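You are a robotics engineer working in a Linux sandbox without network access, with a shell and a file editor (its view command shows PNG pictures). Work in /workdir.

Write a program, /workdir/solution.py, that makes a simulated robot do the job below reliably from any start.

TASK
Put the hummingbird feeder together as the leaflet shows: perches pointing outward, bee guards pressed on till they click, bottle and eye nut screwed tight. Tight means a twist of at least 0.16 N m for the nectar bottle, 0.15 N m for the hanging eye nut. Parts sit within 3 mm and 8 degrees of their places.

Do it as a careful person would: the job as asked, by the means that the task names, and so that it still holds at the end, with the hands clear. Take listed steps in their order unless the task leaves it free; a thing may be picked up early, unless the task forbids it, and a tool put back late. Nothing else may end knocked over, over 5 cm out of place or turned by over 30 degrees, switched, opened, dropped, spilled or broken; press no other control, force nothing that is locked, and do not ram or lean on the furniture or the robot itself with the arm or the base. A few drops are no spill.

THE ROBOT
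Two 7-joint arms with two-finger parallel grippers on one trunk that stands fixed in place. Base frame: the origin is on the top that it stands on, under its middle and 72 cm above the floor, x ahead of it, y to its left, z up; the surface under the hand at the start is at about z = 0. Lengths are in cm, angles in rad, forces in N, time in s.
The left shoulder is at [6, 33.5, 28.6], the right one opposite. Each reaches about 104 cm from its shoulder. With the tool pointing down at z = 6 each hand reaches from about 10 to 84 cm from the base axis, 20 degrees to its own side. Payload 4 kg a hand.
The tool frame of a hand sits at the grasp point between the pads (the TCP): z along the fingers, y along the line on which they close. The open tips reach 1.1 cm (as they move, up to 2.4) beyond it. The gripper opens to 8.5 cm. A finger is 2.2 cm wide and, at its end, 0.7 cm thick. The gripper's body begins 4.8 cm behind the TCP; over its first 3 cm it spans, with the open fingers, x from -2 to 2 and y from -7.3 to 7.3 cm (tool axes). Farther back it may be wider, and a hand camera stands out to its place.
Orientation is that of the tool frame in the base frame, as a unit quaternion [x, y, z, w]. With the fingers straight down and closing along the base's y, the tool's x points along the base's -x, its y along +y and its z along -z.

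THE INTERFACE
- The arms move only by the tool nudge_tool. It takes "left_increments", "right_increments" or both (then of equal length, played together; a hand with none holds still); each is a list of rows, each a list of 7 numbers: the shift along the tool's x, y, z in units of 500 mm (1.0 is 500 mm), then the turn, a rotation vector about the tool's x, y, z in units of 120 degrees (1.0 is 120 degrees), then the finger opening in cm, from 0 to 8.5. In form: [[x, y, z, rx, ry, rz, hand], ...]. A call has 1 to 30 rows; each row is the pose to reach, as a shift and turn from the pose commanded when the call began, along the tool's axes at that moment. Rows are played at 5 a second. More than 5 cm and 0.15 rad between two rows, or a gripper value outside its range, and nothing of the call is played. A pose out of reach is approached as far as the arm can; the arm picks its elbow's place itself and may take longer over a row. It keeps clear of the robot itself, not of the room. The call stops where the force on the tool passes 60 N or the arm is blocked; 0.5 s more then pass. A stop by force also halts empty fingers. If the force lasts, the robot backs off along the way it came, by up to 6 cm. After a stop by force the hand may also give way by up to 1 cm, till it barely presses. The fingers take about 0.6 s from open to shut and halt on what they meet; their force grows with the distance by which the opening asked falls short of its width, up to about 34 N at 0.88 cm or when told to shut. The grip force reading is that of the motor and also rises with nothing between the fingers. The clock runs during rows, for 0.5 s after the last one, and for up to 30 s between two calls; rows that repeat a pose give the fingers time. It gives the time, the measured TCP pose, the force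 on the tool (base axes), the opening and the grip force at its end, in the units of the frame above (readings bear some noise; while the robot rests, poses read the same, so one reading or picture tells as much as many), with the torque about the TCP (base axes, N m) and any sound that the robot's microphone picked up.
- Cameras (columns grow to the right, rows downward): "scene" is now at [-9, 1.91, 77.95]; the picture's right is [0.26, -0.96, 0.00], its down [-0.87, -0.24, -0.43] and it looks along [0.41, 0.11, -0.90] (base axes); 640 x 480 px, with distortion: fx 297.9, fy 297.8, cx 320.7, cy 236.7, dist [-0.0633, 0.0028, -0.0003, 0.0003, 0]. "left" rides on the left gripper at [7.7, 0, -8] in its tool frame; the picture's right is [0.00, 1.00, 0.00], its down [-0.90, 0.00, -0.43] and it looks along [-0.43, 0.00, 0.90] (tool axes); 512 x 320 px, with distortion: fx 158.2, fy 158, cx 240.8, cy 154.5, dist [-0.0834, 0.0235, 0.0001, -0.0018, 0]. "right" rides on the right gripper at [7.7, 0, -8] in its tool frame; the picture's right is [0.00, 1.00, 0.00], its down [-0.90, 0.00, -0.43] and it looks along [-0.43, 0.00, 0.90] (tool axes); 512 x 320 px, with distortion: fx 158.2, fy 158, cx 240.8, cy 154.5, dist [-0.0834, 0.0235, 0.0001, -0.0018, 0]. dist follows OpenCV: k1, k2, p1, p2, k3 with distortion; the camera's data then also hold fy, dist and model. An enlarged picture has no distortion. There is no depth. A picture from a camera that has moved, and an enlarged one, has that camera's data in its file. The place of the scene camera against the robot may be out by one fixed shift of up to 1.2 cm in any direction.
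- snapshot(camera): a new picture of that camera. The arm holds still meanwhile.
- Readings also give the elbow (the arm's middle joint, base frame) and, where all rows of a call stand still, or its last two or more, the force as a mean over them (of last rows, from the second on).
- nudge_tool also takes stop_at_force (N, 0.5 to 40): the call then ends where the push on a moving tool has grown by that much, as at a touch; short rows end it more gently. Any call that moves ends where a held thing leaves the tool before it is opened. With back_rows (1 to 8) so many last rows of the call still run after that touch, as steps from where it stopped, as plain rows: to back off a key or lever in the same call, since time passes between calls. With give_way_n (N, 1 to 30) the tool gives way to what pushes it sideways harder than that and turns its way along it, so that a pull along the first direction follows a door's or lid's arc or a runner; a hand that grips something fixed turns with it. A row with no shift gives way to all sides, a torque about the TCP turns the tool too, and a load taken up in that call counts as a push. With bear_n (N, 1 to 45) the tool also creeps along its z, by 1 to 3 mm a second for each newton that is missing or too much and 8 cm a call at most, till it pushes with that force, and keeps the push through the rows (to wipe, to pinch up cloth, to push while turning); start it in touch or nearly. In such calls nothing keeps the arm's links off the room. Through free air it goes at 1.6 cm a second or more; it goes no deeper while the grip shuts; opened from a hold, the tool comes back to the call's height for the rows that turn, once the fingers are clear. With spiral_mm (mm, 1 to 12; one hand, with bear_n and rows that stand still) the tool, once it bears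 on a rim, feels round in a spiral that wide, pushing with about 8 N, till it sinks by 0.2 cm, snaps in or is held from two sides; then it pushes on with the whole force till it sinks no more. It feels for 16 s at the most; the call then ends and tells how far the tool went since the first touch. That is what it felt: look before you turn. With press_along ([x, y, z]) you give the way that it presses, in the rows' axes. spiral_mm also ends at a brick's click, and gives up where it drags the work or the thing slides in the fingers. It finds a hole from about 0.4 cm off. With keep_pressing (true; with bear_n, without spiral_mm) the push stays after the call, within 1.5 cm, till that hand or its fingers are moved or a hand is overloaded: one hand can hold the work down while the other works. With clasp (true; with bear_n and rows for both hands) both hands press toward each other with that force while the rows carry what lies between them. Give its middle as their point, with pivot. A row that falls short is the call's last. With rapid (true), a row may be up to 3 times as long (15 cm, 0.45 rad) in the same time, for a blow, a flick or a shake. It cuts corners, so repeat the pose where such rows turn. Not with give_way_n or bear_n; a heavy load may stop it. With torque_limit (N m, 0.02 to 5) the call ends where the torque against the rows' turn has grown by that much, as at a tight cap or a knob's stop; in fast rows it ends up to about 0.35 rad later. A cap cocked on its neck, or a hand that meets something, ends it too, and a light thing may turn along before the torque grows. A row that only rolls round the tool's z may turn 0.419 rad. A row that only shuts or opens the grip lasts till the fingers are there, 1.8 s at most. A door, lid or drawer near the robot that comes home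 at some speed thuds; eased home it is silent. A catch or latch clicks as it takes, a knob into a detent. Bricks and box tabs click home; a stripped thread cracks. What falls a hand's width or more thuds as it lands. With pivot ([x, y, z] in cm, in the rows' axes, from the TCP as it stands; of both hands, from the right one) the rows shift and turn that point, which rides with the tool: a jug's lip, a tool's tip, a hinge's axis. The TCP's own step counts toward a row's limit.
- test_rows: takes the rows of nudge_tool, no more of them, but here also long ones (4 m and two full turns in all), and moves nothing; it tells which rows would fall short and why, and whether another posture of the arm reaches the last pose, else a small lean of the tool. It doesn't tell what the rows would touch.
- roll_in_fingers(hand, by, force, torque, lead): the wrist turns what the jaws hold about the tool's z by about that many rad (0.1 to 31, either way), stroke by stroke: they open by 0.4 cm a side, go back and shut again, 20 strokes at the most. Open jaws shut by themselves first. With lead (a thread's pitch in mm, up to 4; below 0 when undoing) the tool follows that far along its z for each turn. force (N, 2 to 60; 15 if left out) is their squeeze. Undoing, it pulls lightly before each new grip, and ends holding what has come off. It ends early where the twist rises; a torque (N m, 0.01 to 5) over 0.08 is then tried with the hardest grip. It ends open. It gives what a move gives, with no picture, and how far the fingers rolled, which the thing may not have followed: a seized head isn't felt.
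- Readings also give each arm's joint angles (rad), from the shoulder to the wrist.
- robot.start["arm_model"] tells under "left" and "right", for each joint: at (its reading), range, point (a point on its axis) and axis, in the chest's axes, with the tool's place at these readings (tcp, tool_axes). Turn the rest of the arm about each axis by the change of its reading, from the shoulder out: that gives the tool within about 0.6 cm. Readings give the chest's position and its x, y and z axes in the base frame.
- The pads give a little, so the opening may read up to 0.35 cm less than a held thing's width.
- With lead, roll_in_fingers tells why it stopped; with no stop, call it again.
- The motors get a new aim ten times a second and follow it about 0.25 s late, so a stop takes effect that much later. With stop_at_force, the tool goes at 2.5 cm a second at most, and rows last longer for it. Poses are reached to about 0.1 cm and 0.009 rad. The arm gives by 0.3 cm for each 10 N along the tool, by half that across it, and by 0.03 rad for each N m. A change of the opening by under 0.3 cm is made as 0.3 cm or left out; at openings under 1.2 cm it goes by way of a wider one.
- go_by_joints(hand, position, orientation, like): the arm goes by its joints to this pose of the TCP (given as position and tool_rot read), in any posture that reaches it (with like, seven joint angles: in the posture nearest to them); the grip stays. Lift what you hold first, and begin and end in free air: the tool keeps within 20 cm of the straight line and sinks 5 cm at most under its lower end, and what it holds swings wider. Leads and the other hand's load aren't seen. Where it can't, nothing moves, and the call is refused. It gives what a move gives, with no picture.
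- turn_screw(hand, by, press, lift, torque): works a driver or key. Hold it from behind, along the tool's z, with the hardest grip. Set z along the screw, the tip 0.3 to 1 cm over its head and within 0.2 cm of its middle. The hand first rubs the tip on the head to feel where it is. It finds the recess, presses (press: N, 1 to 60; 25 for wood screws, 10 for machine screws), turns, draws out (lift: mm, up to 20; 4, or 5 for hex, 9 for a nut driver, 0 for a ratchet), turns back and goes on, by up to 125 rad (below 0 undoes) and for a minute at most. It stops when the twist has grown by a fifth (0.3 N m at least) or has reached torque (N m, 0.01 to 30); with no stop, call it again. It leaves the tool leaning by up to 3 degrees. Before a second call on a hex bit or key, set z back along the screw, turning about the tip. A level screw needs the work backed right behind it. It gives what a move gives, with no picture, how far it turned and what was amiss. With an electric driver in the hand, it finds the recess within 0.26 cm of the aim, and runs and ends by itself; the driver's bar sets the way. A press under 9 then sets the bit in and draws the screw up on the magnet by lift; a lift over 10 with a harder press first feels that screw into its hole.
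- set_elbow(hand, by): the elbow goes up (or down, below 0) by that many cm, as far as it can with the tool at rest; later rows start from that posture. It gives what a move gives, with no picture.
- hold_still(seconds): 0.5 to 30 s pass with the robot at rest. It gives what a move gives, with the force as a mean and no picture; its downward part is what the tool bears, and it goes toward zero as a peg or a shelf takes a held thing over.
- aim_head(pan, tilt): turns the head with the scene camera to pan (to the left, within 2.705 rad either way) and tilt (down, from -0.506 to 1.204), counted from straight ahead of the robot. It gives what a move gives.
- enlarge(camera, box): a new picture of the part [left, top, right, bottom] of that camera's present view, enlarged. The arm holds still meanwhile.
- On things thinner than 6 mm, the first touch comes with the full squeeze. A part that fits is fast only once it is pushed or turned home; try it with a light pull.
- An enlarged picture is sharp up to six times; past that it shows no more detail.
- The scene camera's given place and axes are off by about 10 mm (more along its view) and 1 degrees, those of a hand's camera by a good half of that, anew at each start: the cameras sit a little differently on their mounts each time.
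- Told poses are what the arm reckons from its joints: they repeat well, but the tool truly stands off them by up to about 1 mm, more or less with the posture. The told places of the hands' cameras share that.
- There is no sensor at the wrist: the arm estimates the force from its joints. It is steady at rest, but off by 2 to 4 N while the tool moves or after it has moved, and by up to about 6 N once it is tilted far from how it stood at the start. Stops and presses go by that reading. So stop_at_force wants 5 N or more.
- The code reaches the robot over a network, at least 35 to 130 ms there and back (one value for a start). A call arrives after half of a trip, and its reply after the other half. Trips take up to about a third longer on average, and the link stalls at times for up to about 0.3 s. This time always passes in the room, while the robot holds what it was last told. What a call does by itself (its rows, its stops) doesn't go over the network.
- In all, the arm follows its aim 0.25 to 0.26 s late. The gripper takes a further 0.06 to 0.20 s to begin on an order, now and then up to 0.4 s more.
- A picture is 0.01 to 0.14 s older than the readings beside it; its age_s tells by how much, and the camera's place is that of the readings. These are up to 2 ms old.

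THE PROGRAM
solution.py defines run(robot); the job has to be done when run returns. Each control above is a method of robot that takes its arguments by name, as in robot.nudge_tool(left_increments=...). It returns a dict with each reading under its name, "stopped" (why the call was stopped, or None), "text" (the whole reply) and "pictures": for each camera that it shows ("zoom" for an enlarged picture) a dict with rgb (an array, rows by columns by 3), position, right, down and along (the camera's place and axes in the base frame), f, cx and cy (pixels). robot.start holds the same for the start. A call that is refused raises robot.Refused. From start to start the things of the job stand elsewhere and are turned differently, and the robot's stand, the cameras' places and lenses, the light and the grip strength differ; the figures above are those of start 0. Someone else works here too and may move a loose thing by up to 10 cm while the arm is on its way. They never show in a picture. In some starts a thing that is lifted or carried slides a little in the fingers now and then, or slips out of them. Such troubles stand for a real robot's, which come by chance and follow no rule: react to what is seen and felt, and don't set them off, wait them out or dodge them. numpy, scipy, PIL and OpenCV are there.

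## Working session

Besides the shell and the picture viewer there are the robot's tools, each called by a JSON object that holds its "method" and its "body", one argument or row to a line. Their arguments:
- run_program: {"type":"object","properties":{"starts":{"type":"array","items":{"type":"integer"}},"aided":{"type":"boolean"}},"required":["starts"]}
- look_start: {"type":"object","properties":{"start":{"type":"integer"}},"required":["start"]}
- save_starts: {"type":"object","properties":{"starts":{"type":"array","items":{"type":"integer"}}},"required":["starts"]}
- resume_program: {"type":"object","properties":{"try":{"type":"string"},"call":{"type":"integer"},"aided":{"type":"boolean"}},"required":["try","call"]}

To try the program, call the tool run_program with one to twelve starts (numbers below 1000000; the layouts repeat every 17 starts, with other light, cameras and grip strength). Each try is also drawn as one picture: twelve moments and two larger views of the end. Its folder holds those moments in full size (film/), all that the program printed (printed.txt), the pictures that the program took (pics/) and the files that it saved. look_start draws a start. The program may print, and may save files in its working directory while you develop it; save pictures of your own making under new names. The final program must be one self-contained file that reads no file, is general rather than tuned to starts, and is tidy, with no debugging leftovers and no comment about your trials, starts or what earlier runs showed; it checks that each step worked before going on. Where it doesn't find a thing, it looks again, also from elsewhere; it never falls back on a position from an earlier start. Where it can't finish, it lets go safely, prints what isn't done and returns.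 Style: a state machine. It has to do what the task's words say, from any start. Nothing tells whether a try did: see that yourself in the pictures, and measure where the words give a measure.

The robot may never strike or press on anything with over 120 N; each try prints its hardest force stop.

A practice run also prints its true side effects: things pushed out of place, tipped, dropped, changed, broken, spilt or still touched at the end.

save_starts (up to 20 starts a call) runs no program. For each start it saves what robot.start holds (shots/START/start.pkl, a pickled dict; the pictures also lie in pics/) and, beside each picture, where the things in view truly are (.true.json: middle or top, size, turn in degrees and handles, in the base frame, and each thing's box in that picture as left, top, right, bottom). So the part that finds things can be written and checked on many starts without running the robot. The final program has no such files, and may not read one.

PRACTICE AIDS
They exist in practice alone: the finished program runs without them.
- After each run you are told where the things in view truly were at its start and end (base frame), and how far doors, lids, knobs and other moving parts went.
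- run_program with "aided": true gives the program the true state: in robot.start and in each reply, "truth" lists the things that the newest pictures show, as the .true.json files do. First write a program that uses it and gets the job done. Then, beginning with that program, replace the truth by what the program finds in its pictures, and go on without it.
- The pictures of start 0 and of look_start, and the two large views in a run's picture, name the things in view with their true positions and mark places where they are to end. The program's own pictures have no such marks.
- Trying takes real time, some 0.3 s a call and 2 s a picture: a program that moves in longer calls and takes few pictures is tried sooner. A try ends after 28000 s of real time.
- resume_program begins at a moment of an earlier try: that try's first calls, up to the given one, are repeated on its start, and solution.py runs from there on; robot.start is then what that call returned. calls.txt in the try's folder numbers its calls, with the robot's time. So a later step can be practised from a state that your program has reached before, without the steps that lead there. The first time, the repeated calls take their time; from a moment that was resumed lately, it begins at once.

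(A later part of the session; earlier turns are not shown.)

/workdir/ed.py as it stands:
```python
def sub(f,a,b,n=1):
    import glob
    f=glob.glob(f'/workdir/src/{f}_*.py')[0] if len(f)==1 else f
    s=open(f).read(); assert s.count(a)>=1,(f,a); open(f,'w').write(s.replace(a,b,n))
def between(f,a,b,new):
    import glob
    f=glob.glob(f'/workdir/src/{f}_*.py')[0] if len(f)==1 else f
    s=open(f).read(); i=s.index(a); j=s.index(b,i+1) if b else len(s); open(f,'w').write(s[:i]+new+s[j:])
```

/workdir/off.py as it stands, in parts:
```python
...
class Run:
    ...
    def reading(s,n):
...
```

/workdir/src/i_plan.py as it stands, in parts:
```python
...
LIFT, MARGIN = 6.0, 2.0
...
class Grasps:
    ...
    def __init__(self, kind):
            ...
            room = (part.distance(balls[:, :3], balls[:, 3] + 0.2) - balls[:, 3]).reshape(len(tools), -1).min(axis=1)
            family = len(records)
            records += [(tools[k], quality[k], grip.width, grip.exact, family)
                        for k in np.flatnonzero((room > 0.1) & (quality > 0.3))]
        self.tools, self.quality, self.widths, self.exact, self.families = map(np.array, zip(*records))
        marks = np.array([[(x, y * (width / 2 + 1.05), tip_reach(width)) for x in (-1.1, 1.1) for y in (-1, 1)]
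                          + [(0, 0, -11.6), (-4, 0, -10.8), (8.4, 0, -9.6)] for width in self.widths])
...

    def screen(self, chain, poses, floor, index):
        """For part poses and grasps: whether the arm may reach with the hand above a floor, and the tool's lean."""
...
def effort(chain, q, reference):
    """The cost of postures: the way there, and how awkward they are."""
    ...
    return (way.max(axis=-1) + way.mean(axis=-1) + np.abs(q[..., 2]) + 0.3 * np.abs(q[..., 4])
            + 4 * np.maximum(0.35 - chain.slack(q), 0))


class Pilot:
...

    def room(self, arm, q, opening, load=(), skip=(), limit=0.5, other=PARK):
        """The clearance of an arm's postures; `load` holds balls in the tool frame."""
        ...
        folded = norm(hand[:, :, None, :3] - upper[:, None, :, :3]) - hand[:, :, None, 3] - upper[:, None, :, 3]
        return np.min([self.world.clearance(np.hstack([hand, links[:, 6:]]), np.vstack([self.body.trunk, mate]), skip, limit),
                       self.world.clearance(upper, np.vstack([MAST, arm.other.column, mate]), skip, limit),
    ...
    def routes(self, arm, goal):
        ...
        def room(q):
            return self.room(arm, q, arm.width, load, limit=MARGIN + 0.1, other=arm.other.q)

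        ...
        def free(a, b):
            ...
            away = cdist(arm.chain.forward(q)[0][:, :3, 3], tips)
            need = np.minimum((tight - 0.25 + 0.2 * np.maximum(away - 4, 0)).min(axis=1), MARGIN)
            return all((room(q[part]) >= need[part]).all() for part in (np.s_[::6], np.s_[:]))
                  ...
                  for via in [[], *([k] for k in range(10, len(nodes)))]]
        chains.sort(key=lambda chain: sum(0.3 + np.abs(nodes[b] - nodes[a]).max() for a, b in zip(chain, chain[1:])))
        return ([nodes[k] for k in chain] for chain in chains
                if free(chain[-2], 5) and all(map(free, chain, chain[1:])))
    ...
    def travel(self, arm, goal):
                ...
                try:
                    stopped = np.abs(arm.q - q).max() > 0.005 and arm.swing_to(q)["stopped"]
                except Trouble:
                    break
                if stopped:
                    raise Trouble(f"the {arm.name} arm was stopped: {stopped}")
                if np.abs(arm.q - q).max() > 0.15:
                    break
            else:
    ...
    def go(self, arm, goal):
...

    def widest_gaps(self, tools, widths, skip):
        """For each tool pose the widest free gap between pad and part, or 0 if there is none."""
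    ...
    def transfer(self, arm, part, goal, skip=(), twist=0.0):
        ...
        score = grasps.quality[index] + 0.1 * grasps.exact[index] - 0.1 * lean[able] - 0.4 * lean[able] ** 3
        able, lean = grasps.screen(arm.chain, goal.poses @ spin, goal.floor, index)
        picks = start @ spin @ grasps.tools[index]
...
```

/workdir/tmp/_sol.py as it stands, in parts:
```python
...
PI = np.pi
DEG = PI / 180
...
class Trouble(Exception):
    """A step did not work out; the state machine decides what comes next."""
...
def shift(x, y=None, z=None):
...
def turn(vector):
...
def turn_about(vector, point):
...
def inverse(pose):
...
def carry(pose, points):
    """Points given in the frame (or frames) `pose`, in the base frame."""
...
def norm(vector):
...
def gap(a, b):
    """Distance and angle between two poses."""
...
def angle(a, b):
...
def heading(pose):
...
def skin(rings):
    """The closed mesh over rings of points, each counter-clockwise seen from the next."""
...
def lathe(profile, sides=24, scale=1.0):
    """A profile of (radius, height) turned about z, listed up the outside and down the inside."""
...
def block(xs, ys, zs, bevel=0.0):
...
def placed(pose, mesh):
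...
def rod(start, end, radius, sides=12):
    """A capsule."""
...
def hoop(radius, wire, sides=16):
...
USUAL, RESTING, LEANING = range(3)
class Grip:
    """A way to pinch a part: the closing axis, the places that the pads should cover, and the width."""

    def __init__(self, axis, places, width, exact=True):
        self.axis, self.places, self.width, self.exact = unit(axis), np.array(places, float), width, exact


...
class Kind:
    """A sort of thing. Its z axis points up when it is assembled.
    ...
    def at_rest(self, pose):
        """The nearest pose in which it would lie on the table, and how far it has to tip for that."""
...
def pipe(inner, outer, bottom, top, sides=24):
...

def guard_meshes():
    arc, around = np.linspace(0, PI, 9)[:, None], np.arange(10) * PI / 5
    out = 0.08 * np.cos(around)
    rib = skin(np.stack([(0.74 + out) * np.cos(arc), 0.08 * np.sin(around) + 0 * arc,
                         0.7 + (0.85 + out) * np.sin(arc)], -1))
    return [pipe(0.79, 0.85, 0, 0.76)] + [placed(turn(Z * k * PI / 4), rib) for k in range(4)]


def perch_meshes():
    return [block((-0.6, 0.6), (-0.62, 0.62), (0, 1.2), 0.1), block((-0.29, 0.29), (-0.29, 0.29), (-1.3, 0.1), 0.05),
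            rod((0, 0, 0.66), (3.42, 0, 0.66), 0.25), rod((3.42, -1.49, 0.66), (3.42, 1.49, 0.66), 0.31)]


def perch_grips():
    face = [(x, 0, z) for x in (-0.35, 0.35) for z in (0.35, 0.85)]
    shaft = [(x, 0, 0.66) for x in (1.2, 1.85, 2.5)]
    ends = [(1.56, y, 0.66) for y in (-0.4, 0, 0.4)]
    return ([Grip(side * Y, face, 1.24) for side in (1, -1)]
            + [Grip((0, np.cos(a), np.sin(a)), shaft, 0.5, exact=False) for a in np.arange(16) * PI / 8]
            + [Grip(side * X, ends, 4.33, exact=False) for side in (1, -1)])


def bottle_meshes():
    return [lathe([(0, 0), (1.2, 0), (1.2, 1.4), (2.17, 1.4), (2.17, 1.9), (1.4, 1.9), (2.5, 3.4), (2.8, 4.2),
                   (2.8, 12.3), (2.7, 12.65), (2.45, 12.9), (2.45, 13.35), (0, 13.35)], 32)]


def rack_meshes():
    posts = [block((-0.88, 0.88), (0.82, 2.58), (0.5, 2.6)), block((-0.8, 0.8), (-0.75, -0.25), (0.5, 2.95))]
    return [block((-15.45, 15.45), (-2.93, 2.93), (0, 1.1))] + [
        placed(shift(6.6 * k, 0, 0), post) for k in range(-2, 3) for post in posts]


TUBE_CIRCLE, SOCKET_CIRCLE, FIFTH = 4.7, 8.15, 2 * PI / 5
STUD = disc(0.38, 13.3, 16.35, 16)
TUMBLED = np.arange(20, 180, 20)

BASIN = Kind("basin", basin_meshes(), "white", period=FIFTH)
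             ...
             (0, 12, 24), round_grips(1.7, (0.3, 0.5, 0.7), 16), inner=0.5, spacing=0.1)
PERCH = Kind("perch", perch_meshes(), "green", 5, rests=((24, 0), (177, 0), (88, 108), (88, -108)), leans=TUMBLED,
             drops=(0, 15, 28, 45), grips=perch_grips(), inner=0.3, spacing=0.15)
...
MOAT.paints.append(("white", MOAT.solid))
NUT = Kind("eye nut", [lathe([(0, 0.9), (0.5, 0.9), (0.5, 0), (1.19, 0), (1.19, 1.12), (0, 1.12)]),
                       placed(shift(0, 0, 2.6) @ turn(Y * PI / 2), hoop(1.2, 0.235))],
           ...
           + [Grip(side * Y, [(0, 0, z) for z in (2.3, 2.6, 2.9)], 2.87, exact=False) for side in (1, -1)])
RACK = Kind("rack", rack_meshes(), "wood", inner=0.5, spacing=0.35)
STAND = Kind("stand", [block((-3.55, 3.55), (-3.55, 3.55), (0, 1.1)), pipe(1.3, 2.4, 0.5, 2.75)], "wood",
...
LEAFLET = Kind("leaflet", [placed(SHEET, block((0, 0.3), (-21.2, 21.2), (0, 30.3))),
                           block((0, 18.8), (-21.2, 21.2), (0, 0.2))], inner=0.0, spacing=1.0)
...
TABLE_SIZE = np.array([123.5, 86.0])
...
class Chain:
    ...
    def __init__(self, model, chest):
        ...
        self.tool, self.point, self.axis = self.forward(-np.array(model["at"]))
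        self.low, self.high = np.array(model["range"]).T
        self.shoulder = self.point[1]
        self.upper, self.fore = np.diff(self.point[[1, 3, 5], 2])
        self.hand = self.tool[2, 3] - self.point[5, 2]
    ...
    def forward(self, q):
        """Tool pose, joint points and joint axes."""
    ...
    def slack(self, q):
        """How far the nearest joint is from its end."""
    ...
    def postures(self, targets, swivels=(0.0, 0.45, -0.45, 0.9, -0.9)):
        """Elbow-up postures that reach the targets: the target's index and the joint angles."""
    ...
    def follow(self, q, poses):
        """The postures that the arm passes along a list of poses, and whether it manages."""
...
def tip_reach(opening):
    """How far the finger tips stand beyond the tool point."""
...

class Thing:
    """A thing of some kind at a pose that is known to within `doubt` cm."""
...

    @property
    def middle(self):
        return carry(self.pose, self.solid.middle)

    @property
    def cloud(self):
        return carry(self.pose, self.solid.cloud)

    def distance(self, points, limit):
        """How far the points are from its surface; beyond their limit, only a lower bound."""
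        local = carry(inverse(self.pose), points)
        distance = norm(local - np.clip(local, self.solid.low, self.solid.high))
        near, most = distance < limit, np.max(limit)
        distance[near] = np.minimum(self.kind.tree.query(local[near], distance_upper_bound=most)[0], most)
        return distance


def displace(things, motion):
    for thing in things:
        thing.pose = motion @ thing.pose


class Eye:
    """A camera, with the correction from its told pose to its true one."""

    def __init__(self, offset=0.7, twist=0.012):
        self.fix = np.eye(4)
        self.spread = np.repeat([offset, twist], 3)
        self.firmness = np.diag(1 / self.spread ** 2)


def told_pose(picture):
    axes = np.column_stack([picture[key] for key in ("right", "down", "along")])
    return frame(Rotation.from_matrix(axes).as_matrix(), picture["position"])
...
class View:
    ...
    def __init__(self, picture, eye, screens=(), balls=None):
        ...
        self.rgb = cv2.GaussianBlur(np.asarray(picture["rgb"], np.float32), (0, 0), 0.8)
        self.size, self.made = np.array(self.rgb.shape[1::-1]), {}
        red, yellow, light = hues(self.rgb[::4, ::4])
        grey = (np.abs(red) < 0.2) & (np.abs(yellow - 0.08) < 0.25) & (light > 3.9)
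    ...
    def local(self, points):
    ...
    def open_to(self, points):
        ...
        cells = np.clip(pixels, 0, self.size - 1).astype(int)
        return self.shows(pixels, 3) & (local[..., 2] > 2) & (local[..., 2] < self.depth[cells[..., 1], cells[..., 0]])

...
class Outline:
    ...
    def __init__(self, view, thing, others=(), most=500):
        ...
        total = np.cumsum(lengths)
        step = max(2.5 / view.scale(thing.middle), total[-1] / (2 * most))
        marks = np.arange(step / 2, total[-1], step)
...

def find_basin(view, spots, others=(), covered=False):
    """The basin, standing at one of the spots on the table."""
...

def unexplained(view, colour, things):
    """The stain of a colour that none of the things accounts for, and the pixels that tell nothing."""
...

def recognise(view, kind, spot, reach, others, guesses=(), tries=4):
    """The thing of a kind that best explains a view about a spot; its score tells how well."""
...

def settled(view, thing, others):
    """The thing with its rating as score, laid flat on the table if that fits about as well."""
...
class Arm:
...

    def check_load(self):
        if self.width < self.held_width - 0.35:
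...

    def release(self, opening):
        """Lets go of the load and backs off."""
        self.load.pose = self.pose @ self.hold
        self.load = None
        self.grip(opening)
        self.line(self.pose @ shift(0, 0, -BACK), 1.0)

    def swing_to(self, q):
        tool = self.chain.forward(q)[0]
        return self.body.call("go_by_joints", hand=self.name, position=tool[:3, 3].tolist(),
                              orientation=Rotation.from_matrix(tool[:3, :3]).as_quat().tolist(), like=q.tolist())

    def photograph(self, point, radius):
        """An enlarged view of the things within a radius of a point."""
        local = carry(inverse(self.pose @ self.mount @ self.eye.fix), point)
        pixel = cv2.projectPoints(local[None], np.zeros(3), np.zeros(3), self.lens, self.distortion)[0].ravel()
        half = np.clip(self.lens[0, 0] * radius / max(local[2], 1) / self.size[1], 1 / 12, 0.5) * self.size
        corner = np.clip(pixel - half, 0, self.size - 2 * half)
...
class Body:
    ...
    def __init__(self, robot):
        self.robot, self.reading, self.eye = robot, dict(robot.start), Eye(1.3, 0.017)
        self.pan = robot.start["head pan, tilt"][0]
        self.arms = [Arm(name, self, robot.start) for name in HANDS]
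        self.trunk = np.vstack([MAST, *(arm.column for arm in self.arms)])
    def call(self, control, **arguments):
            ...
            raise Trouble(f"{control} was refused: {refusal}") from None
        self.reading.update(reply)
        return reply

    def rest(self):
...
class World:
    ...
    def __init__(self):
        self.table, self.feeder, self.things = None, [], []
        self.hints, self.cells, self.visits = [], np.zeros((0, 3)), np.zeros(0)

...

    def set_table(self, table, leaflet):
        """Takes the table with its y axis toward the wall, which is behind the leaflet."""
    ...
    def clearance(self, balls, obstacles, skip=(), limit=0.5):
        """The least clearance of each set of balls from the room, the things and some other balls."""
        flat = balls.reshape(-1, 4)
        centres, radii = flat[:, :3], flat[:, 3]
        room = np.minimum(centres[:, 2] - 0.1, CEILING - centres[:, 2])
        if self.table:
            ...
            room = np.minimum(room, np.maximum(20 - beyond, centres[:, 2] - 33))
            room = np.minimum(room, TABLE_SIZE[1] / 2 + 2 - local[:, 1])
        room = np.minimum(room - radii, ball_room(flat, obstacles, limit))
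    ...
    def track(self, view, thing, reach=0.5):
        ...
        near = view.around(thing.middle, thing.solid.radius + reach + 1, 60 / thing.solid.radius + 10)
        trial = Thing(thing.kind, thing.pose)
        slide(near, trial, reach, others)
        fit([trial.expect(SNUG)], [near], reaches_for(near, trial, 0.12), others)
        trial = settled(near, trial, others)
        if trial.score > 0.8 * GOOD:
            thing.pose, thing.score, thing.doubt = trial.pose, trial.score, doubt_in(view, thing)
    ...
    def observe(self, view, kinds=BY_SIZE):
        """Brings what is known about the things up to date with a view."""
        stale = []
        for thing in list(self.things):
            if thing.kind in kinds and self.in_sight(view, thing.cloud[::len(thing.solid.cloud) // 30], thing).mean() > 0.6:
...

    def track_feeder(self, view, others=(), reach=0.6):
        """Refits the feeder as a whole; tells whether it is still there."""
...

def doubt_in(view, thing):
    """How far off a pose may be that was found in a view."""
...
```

View /workdir/tmp/a.png

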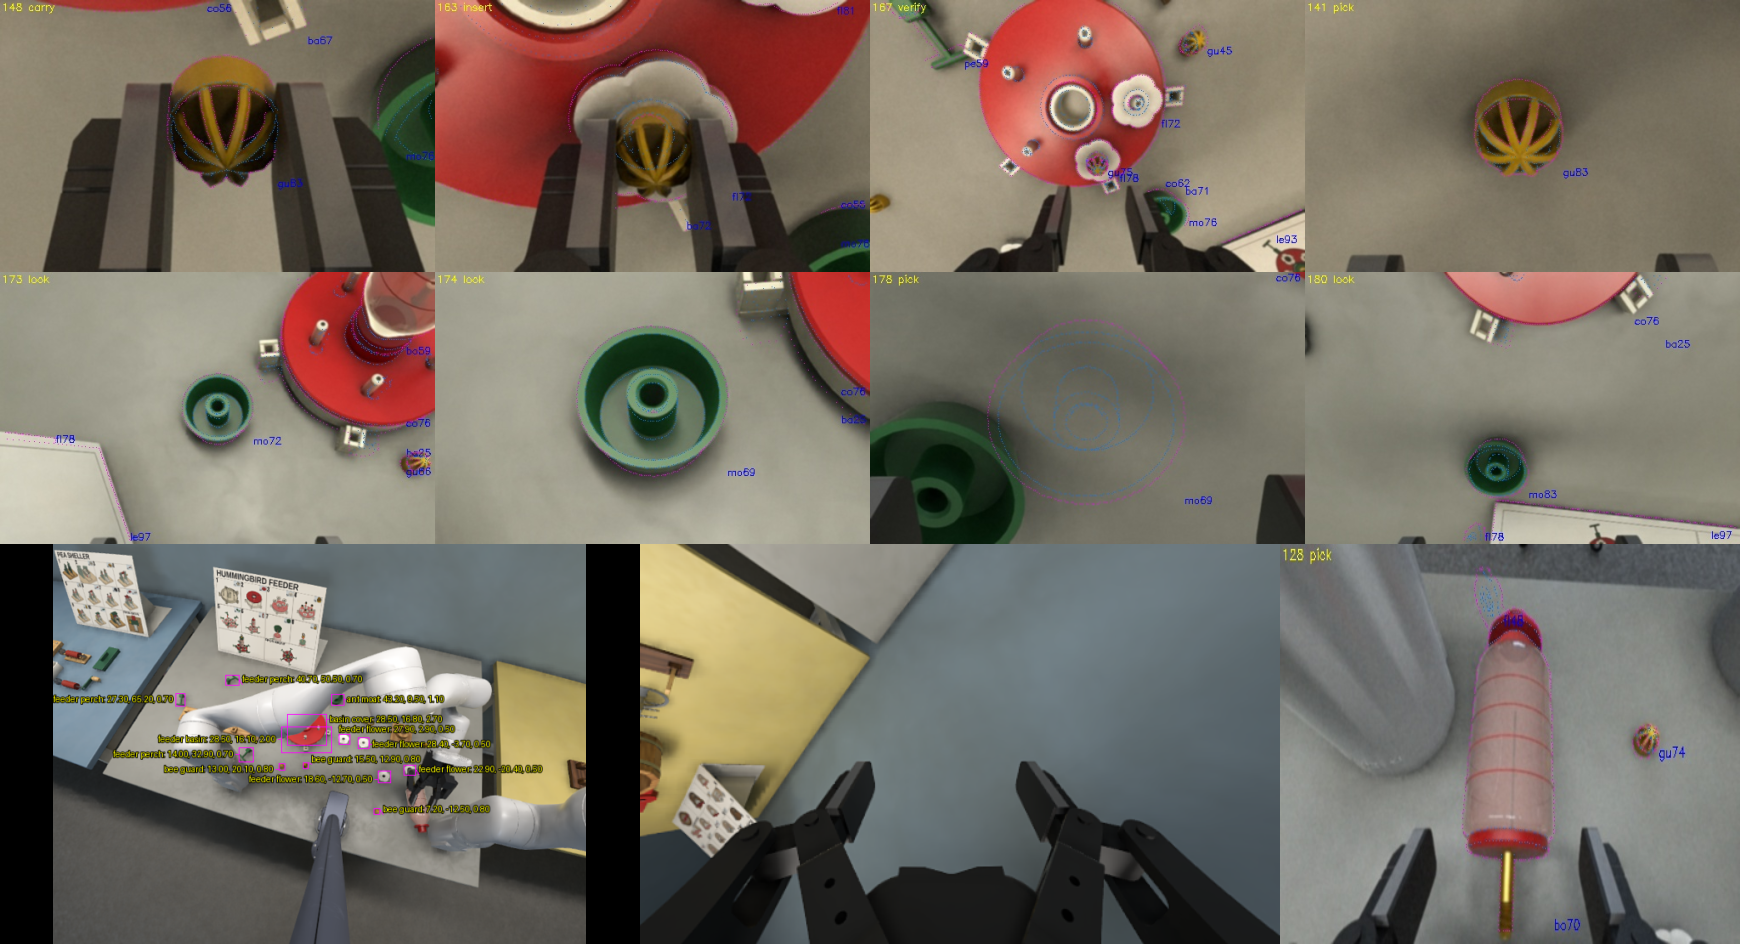

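```bash
cd /workdir && cp -r src tmp/src_011 && python - <<'E'
from ed import *
# ---- parts
between('c','def guard_meshes','def bottle_meshes','''def guard_meshes():
    arc, around = np.linspace(0, PI, 9)[:, None], np.arange(10) * PI / 5
    out = 0.083 * np.cos(around)
    rib = skin(np.stack([(0.767 + out) * np.cos(arc), 0.083 * np.sin(around) + 0 * arc,
                         0.7 + (0.865 + out) * np.sin(arc)], -1))
    return [pipe(0.79, 0.856, 0, 0.7)] + [placed(turn(Z * k * PI / 4), rib) for k in range(4)]


def perch_meshes():
    return [block((-0.635, 0.635), (-0.635, 0.635), (0, 1.29), 0.08),
            block((-0.29, 0.29), (-0.29, 0.29), (-1.2, 0.1), 0.05),
            block((0, 3.4), (-0.24, 0.24), (0.36, 0.84), 0.07), rod((3.4, -1.5, 0.6), (3.4, 1.5, 0.6), 0.3)]


def perch_grips():
    face = [(x, 0, z) for x in (-0.35, 0.35) for z in (0.4, 0.9)]
    shaft = [(x, 0, 0.6) for x in (1.2, 1.85, 2.5)]
    ends = [(1.53, y, 0.6) for y in (-0.4, 0, 0.4)]
    return ([Grip(axis, face, 1.3) for axis in (Y, -Y)]
            + [Grip(axis, shaft, 0.5, exact=False) for axis in (Y, -Y, Z, -Z)]
            + [Grip(axis, ends, 4.35, exact=False) for axis in (X, -X)])


def nut_meshes():
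    return [lathe([(0, 0.9), (0.51, 0.9), (0.51, 0), (1.18, 0), (1.18, 1.11), (0, 1.11)]),
            placed(shift(0, 0, 2.6) @ turn(Y * PI / 2), hoop(1.2, 0.233))]


def nut_grips():
    eye = [(0, y, z) for y in (-0.8, 0.8) for z in (1.8, 2.6, 3.4)]
    return ([Grip(axis, eye, 0.47) for axis in (X, -X)]
            + [Grip(axis, [(0, 0, z) for z in (0.3, 0.55, 0.8)], 2.37, exact=False) for axis in (X, -X, Y, -Y)]
            + [Grip(axis, [(0, 0, z) for z in (2.3, 2.6, 2.9)], 2.87, exact=False) for axis in (Y, -Y)])


''')
between('c','NUT = Kind(','RACK = Kind','''NUT = Kind("eye nut", nut_meshes(), "gold", period=PI, rests=((0, 0), (109, 0)), leans=TUMBLED, drops=(0, 12, 24),
           grips=nut_grips(), spacing=0.15)
''')
sub('c','rests=((24, 0), (177, 0)','rests=((23.5, 0), (174, 0)')
sub('c','''    """A way to pinch a part: the closing axis, the places that the pads should cover, and the width."""
''','''    """A way to pinch a part: the closing axis, the places that the pads should cover, and the width.

    Only an exact grip is good enough for putting the part on the feeder.
    """
''')
# ---- kinematics
sub('d','''        self.low, self.high = np.array(model["range"]).T
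''','''        self.low, self.high = np.array(model["range"]).T
        self.high[3] -= 0.07
''')
# ---- vision
sub('e','''        self.size, self.made = np.array(self.rgb.shape[1::-1]), {}
        red,''','''        self.size, self.made, self.focus = np.array(self.rgb.shape[1::-1]), {}, (np.zeros(3), np.inf)
        red,''')
sub('e','''    @property
    def pose(self):
        return self.told''','''    def focused(self, point, radius):
        """The same view, in which only the edges within a radius of a point count."""
        part = self.around(point, radius + 1, 45)
        part.focus = point, radius
        return part

    @property
    def pose(self):
        return self.told''')
sub('e','''        return self.shows(pixels, 3) & (local[..., 2] > 2) & (local[..., 2] < self.depth[cells[..., 1], cells[..., 0]])''',
'''        return (self.shows(pixels, 3) & (local[..., 2] > 2) & (norm(points - self.focus[0]) < self.focus[1])
                & (local[..., 2] < self.depth[cells[..., 1], cells[..., 0]]))''')
sub('e','''        step = max(2.5 / view.scale(thing.middle), total[-1] / (2 * most))''','''        step = max(2.5 / view.scale(thing.middle), min(total[-1], 80 * view.focus[1]) / (2 * most))''')
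between('e','FREE = ','class Thing','''# How far a fit may take a thing from its expected pose: along x, y and z, and about them.
FREE = (3.0, 3.0, 3.0, 1.0, 1.0, 1.0)
LOOSE = (1.0, 1.0, 0.3, 0.3, 0.3, 1.0)
SNUG = (0.3, 0.3, 0.04, 0.03, 0.03, 0.2)
HELD = (0.06, 0.2, 0.08, 0.03, 0.1, 0.03)
FLAT = (1.0, 1.0, 0.02, 0.002, 0.002, 1.0)
SLIDING = (0.2, 0.2, 0.02, 0.001, 0.001, 0.003)


''')
# ---- finding
between('f','def recognise(','def settled(','''def readings(view, kind, spot, reach, others, guesses=(), tries=4):
    """Things of a kind, in different attitudes, that might explain a view about a spot; their scores tell how well."""
    size = kind.solid.radius
    others = neighbours(others, spot, size + reach + 8)
    hints = varied(shadows(view, kind, spot, reach, others), kind, tries)
    view = view.around(spot, size + reach + 1.5, 24 if size < 4 else 12)
    for pose, rank in hints[:1] + [(guess, LEANING) for guess in guesses] + hints[1:]:
        thing = Thing(kind, pose)
        if size < 4 and view.scale(spot) < 14:
            thing.score = filled(view, thing, others) - (0.07, 0.18, 0.24)[rank]
        else:
            if 0 < kind.period < PI / 2:
                best_spin(view, thing, others, 0.3 + 0.04 * size)
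            fit([thing.expect(FLAT if rank != LEANING and size > 4 else LOOSE)], [view],
                reaches_for(view, thing, 0.2 + 0.03 * size), others)
            thing = settled(view, thing, others)
            thing.score *= plausibility(thing)
        yield thing


def plausibility(thing):
    """Round parts are seldom found other than in their usual rest."""
    unusual = thing.kind.period < PI and abs(thing.pose[2, 2] - thing.kind.rests[0][2, 2]) > 0.15
    return 0.92 if unusual else 1.0


def recognise(view, kind, spot, reach, others, guesses=(), tries=4):
    """The thing of a kind that best explains a view about a spot."""
    found = []
    for thing in readings(view, kind, spot, reach, others, guesses, tries):
        found.append(thing)
        if thing.score > 0.65 and kind.period < PI:
            break
    return max(found, key=lambda thing: thing.score, default=None)


def cross_check(own, other, thing, others):
    """Refits a thing that was found in its own view to agree with another; its score tells how well it does."""
    toward = own.pose[:3, 3] - thing.middle
    poses = [shift(toward * lift / toward[2]) @ thing.pose for lift in sorted(np.arange(-1.5, 3.6, 0.3), key=abs)]
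    thing.pose = max(poses, key=lambda pose: filled(other, Thing(thing.kind, pose), others))
    views = [view.around(thing.middle, thing.solid.radius + 1, 24) for view in (own, other)]
    fit([thing.expect(LOOSE)], views, (8, 5, 3, 3), others)
    ratings = []
    for view in views:
        alone = Thing(thing.kind, thing.pose)
        fit([alone.expect((0.15, 0.15, 0.05, 0.02, 0.02, 0.03))], [view], (3, 2, 1.2), others)
        ratings.append(rate(view, alone, others))
    thing.score = np.mean(ratings) * plausibility(thing)
    return thing


def lies_flat(thing):
    """Whether a thing rests on the bare table."""
    pose, tip = thing.kind.at_rest(thing.pose)
    return tip < 0.12 and norm(pose[:3, 3] - thing.pose[:3, 3]) < 0.25


''')
between('f','def find_basin(','def unexplained(','''def find_basin(view, spots, others=(), riders=()):
    """The basin, standing at one of the spots on the table; riders are (kind, pose in its frame) pairs."""
    rim = polygon(circle(7.2, 2.35) if riders else circle(6.82, 2.0), 2)
    scale = view.scale(spots.mean(axis=0))
    found = []
    for pose in vote(view, rim, spots, [0.0], int(np.clip(0.5 * scale, 2, 14))):
        basin = Thing(BASIN, pose)
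        near = view.around(basin.middle, 12, 14)
        best_spin(near, basin, [*others, *(Thing(kind, pose @ seat) for kind, seat in riders if not seat[:2, 3].any())], 0.8)
        tops = [Thing(kind, basin.pose @ seat) for kind, seat in riders[:1]]
        fit([basin.expect(FLAT)], [near], reaches_for(near, basin, 0.3), others, riders=tops)
        basin.score = np.mean([thing.score * min(2 * thing.seen, 1) for thing in (basin, *tops)])
        found.append(basin)
    return max(found, key=lambda thing: thing.score, default=None)


''')
# ---- robot
between('g','    def check_load','    def release(','''    @property
    def lost_load(self):
        return bool(self.load) and self.width < max(self.held_width - 0.35, 0.15)

    def measure_load(self, view, others, swivels=(0, 0.3, -0.3, 0.6, -0.6)):
        """Finds out from a view how the load sits in the fingers; tells whether it was seen."""
        load = self.load
        tool, tried = load.pose @ inverse(self.hold), []
        view = view.around(load.middle, load.solid.radius + 1.5, 60 / load.solid.radius + 20)
        for swivel in swivels:
            trial = Thing(load.kind, tool @ turn_about(Y * swivel, Z * (tip_reach(self.width) - 0.4)) @ self.hold)
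            trial.expect(HELD, tool[:3, :3])
            slide(view, trial, 0.8, others, level=False)
            if swivel or norm(trial.pose[:3, 3] - load.pose[:3, 3]) > 0.25:
                trial.expect(LOOSE, tool[:3, :3])
            fit([trial], [view], reaches_for(view, trial, 0.15), others)
            tried.append(trial)
            if trial.score > 0.62:
                break
        best = max(tried, key=lambda trial: trial.score)
        if best.score > 0.38:
            load.pose, load.score, self.hold = best.pose, best.score, inverse(tool) @ best.pose
        return best.score > 0.38

    def bear(self, force, poses=(), **options):
        """Pushes straight down with a force, standing still or moving through poses."""
        return self.glide(poses or [self.pose] * 5, bear_n=force, press_along=(-self.pose[2, :3]).tolist(), **options)

    def orbit(self, axis, by, step=0.14):
        """Poses that turn the tool clockwise, seen from above, about an upright axis."""
        return [turn_about(-Z * part, axis) @ self.pose for part in np.linspace(0, by, int(abs(by) / step) + 2)[1:]]

''')
between('g','    def release(','    def photograph(','''    def release(self, opening):
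        """Lets go of the load and backs off."""
        self.load.pose = self.pose @ self.hold
        self.load = None
        self.grip(opening)
        self.line(self.pose @ shift(0, 0, -BACK), 1.0)

    def swing_to(self, q):
        """Goes to a posture by the joints or, if the robot will not do that, along the same way with the tool."""
        tool = self.chain.forward(q)[0]
        try:
            return self.body.call("go_by_joints", hand=self.name, position=tool[:3, 3].tolist(),
                                  orientation=Rotation.from_matrix(tool[:3, :3]).as_quat().tolist(), like=q.tolist())
        except Trouble:
            return self.glide(self.chain.forward(np.linspace(self.q, q, int(np.abs(q - self.q).max() / 0.03) + 2))[0][1:])

''')
sub('g','''        self.reading.update(reply)
        return reply''','''        self.reading.update(reply)
        self.clicks += any(sound in str(reply.get("heard")) for sound in ("snap", "click"))
        return reply''')
sub('g','''        self.pan = robot.start["head pan, tilt"][0]
''','''        self.pan, self.clicks = robot.start["head pan, tilt"][0], 0
''')
# ---- world
sub('h','''        self.table, self.feeder, self.things = None, [], []
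''','''        self.table, self.wall, self.feeder, self.things = None, np.inf, [], []
''')
between('h','    def set_table(','        flat = balls','''    def set_table(self, table, leaflet, shoulders):
        """Takes the table with its y axis toward the wall, which is behind the leaflet."""
        if table.pose[:3, 1] @ leaflet.pose[:3, 0] < 0:
            table.pose = table.pose @ turn(Z * PI)
        self.table = table
        self.wall = max(TABLE_SIZE[1] / 2 - 1.5, carry(inverse(table.pose), shoulders)[:, 1].max() + 8.5)
        self.things = [leaflet] + [thing for thing in self.things if thing.kind is not LEAFLET]

    def clearance(self, balls, obstacles, skip=(), limit=0.5, floor=1.0):
        """The least clearance of each set of balls from the room, the things and some other balls.

        Height above the table counts with the weight `floor`.
        """
''')
sub('h','''        room = np.minimum(centres[:, 2] - 0.1, CEILING - centres[:, 2])''','''        room = np.minimum(floor * (centres[:, 2] - radii - 0.1) + radii, CEILING - centres[:, 2])''')
sub('h','''TABLE_SIZE[1] / 2 + 2 - local[:, 1]''','''self.wall - local[:, 1]''')
sub('h','''        trial = Thing(thing.kind, thing.pose)
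        slide(near, trial, reach, others)
        fit([trial.expect(SNUG)], [near], reaches_for(near, trial, 0.12), others)
        trial = settled(near, trial, others)
''','''        trial = Thing(thing.kind, thing.pose)
        slide(near, trial, reach, others)
        fit([trial.expect(SNUG)], [near], reaches_for(near, trial, 0.12), others)
        trial.score = rate(near, trial, others)
''')
sub('h','''        stale = []
        for thing in list''','''        if len(self.cells) and view.screens:
            self.visits += 0.5 * self.in_sight(view, self.cells) * (norm(self.cells - view.pose[:3, 3]) < 45)
        stale = []
        for thing in list''')
between('h','    def track_feeder(','def doubt_in','''    def refit_feeder(self, view, others, reach, spread):
        """The motion that takes the feeder to where a view shows it, and how well it fits there."""
        others = [*neighbours(self.things, self.basin.middle, 20), *others]
        trial = [Thing(thing.kind, thing.pose) for thing in self.feeder]
        outlines = [Outline(view, thing, [other for other in (*others, *trial) if other is not thing]) for thing in trial]
        guide = max(outlines, key=lambda outline: outline.weight.sum() * outline.thing.solid.radius ** 0.5)
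        middle = carry(guide.thing.pose, guide.points).mean(axis=0) if len(guide.points) else guide.thing.middle
        moved = view.on_level(view.project(middle) + guide.best_shift(reach * view.scale(middle))[1], middle[2])
        displace(trial, shift(moved - middle))
        trial[0].expect(spread).belief = shift(*trial[0].pose[:2, 3], 0) @ turn(Z * heading(trial[0].pose))
        fit(trial[:1], [view], reaches_for(view, guide.thing, 0.15), others, riders=trial[1:])
        return trial[0].pose @ inverse(self.basin.pose), guide.thing.score, trial[0].score

    def track_feeder(self, view, others=()):
        """Refits the feeder as a whole, close to its known pose; tells whether it is still there."""
        motion, score, basin_score = self.refit_feeder(view, others, 0.6, FLAT)
        found = score > 0.4 and basin_score > 0.36
        if found:
            displace(self.feeder, motion)
        return found

    def find_feeder(self, view, others=()):
        """Looks for the feeder farther afield, should it have been moved; tells whether it is found."""
        if self.track_feeder(view, others):
            return True
        before, spots = self.basin.pose, grid(self.basin.middle, 14, 0.5)
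        riders = [(thing.kind, (inverse(before) @ thing.pose).round(6)) for thing in self.feeder[1:]]
        basin = find_basin(view, spots[on_table(self.table, spots, 5)], [*self.things, *others], riders)
        if not basin or basin.score < 0.33:
            return False

        def merit(pose):
            tops = [Thing(kind, pose @ seat) for kind, seat in riders if seat[:2, 3].any()]
            return sum(filled(view, top, self.things) for top in tops) - 0.1 * gap(pose, before)[1]

        motion = max((basin.pose @ twin for twin in BASIN.twins), key=merit) @ inverse(before)
        displace(self.feeder, motion)
        if self.track_feeder(view, others) or not view.screens:
            return True
        displace(self.feeder, inverse(motion))
        return False


''')
# ---- planning
sub('i','''            family = len(records)
''','''            wider = carry(inverse(centre), kind.solid.cloud)
            wider = wider[np.abs(wider[:, 1]) > grip.width / 2 + 0.12]
            room[((np.abs(wider[:, 0] - sides[:, None]) < 1.2) & (np.abs(wider[:, 2] - depths[:, None] + 1.9) < 2)).any(axis=1)] = 0
            family = len(records)
''')
sub('i','''        marks = np.array([[(x, y''','''        slant = angle(carry(self.tools, [(7.7, 0, -8)])[:, 0], Z)
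        self.blindness = np.maximum(np.abs(slant - 32 * DEG) - 15 * DEG, 0)
        marks = np.array([[(x, y''')
sub('i','''        able, lean = grasps.screen(arm.chain, goal.poses @ spin''','''        score -= grasps.blindness[index] * bool(goal.step)
        able, lean = grasps.screen(arm.chain, goal.poses @ spin''')
sub('i','''            + 4 * np.maximum(0.35 - chain.slack(q), 0))''','''            + 0.8 * (q[..., 5] * reference[5] < 0) + 2 * np.maximum(0.3 - np.abs(q[..., 5]), 0)
            + 4 * np.maximum(0.3 - chain.slack(q), 0))''')
sub('i','''limit=0.5, other=PARK):''','''limit=0.5, other=PARK, floor=1.0):''')
sub('i','''        return np.min([self.world.clearance(np.hstack([hand, links[:, 6:]]), np.vstack([self.body.trunk, mate]), skip, limit),''',
'''        lower = np.hstack([hand, links[:, 6:]])
        return np.min([self.world.clearance(lower, np.vstack([self.body.trunk, mate]), skip, limit, floor),''')
sub('i','''limit=MARGIN + 0.1, other=arm.other.q)''','''limit=MARGIN + 0.1, other=arm.other.q, floor=0.28)''')
sub('i','''(tight - 0.25 + 0.2 * np.maximum(away - 4, 0))''','''(tight - 0.25 + 0.13 * np.maximum(away - 4, 0))''')
sub('i','''        chains.sort(key=lambda chain: sum(0.3 + np.abs(nodes[b] - nodes[a]).max() for a, b in zip(chain, chain[1:])))
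''','''        heights = arm.chain.forward(nodes)[0][:, 2, 3] * bool(arm.load)
        chains.sort(key=lambda chain: heights[chain].max() / 25
                    + sum(0.3 + np.abs(nodes[b] - nodes[a]).max() for a, b in zip(chain, chain[1:])))
''')
sub('i','''                try:
                    stopped = np.abs(arm.q - q).max() > 0.005 and arm.swing_to(q)["stopped"]
                except Trouble:
                    break
                if stopped:
                    raise Trouble(f"the {arm.name} arm was stopped: {stopped}")
''','''                stopped = np.abs(arm.q - q).max() > 0.005 and arm.swing_to(q)["stopped"]
                if stopped or arm.lost_load:
                    raise Trouble(f"the {arm.name} arm was stopped on its way: {stopped}")
''')
sub('i','''    def widest_gaps(''','''    def leeway(self, arm, q, axis, opening, skip):
        """How far the tool can turn from a posture about an upright axis: counter-clockwise and clockwise."""
        tool, spans = arm.chain.forward(q)[0], []
        for way in (Z, -Z):
            path = arm.chain.follow(q, [turn_about(way * a, axis) @ tool for a in np.arange(1, 36) * 0.15])[0]
            free = (self.room(arm, path, opening, skip=skip) > -0.05) & (arm.chain.slack(path) > 0.03) & (np.abs(path[:, 6]) < 2.75)
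            spans.append(0.15 * np.cumprod(free).sum())
        return spans

    def stand_over(self, arms, tools, opening, skip, rise, turning=False):
        """Takes a hand to a height over one of the tool poses; returns the arm and that pose."""
        for arm in arms:
            index, q = arm.chain.postures(tools, (0.0, 0.45, -0.45))
            raised, able = arm.chain.follow(q, [shift(Z * rise * share) @ np.array(tools)[index] for share in (0.3, 0.6, 1)])
            for k in np.argsort(effort(arm.chain, q, arm.q) + 0.5 * turning * q[:, 6])[:12]:
                if (able[k] and self.room(arm, np.vstack([q[k], raised[:, k]]), opening, skip=skip).min() > -0.05
                        and (not turning or sum(self.leeway(arm, q[k], tools[0][:3, 3], opening, skip)) > turning)):
                    arm.grip(opening)
                    self.go(arm, raised[-1, k])
                    return arm, tools[index[k]]
        raise Trouble("no hand can stand over the feeder")

    def widest_gaps(''')
E
sed -n '/^class Plan/,/^def twisted/p' src/i_plan.py | head -12; python - <<'E'
import pickle
st=pickle.load(open('/workdir/shots/6/start.pkl','rb')); m=st['arm_model']['left']; print(m['axis'][6],m['tool_axes'][2]); print([k for k in st])
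E
```

```text
class Plan:
    """How an arm takes a part to a goal. The part is expected to turn by `twist` as the fingers shut."""

    def __init__(self, arm, grasp, width, twist, goal, pick, place):
        self.arm, self.grasp, self.width, self.twist = arm, grasp, width, twist
        self.goal, self.pick, self.place = goal, pick, place
        self.end = place.tool @ inverse(grasp)


def twisted(part, twist):
[0.0006, 0.0, -1.0] [0.0006, 0.0, -1.0]
['stopped', 'text', 'time', 'left_position', 'left_tool_rot', 'left_contact_force', 'left_ft_torque', 'left_grip_width', 'left_grasp_force', 'left_joint angles', 'left_elbow', 'right_position', 'right_tool_rot', 'right_contact_force', 'right_ft_torque', 'right_grip_width', 'right_grasp_force', 'right_joint angles', 'right_elbow', 'chest position', 'chest axes', 'head pan, tilt', 'pictures', 'arm_model']
```

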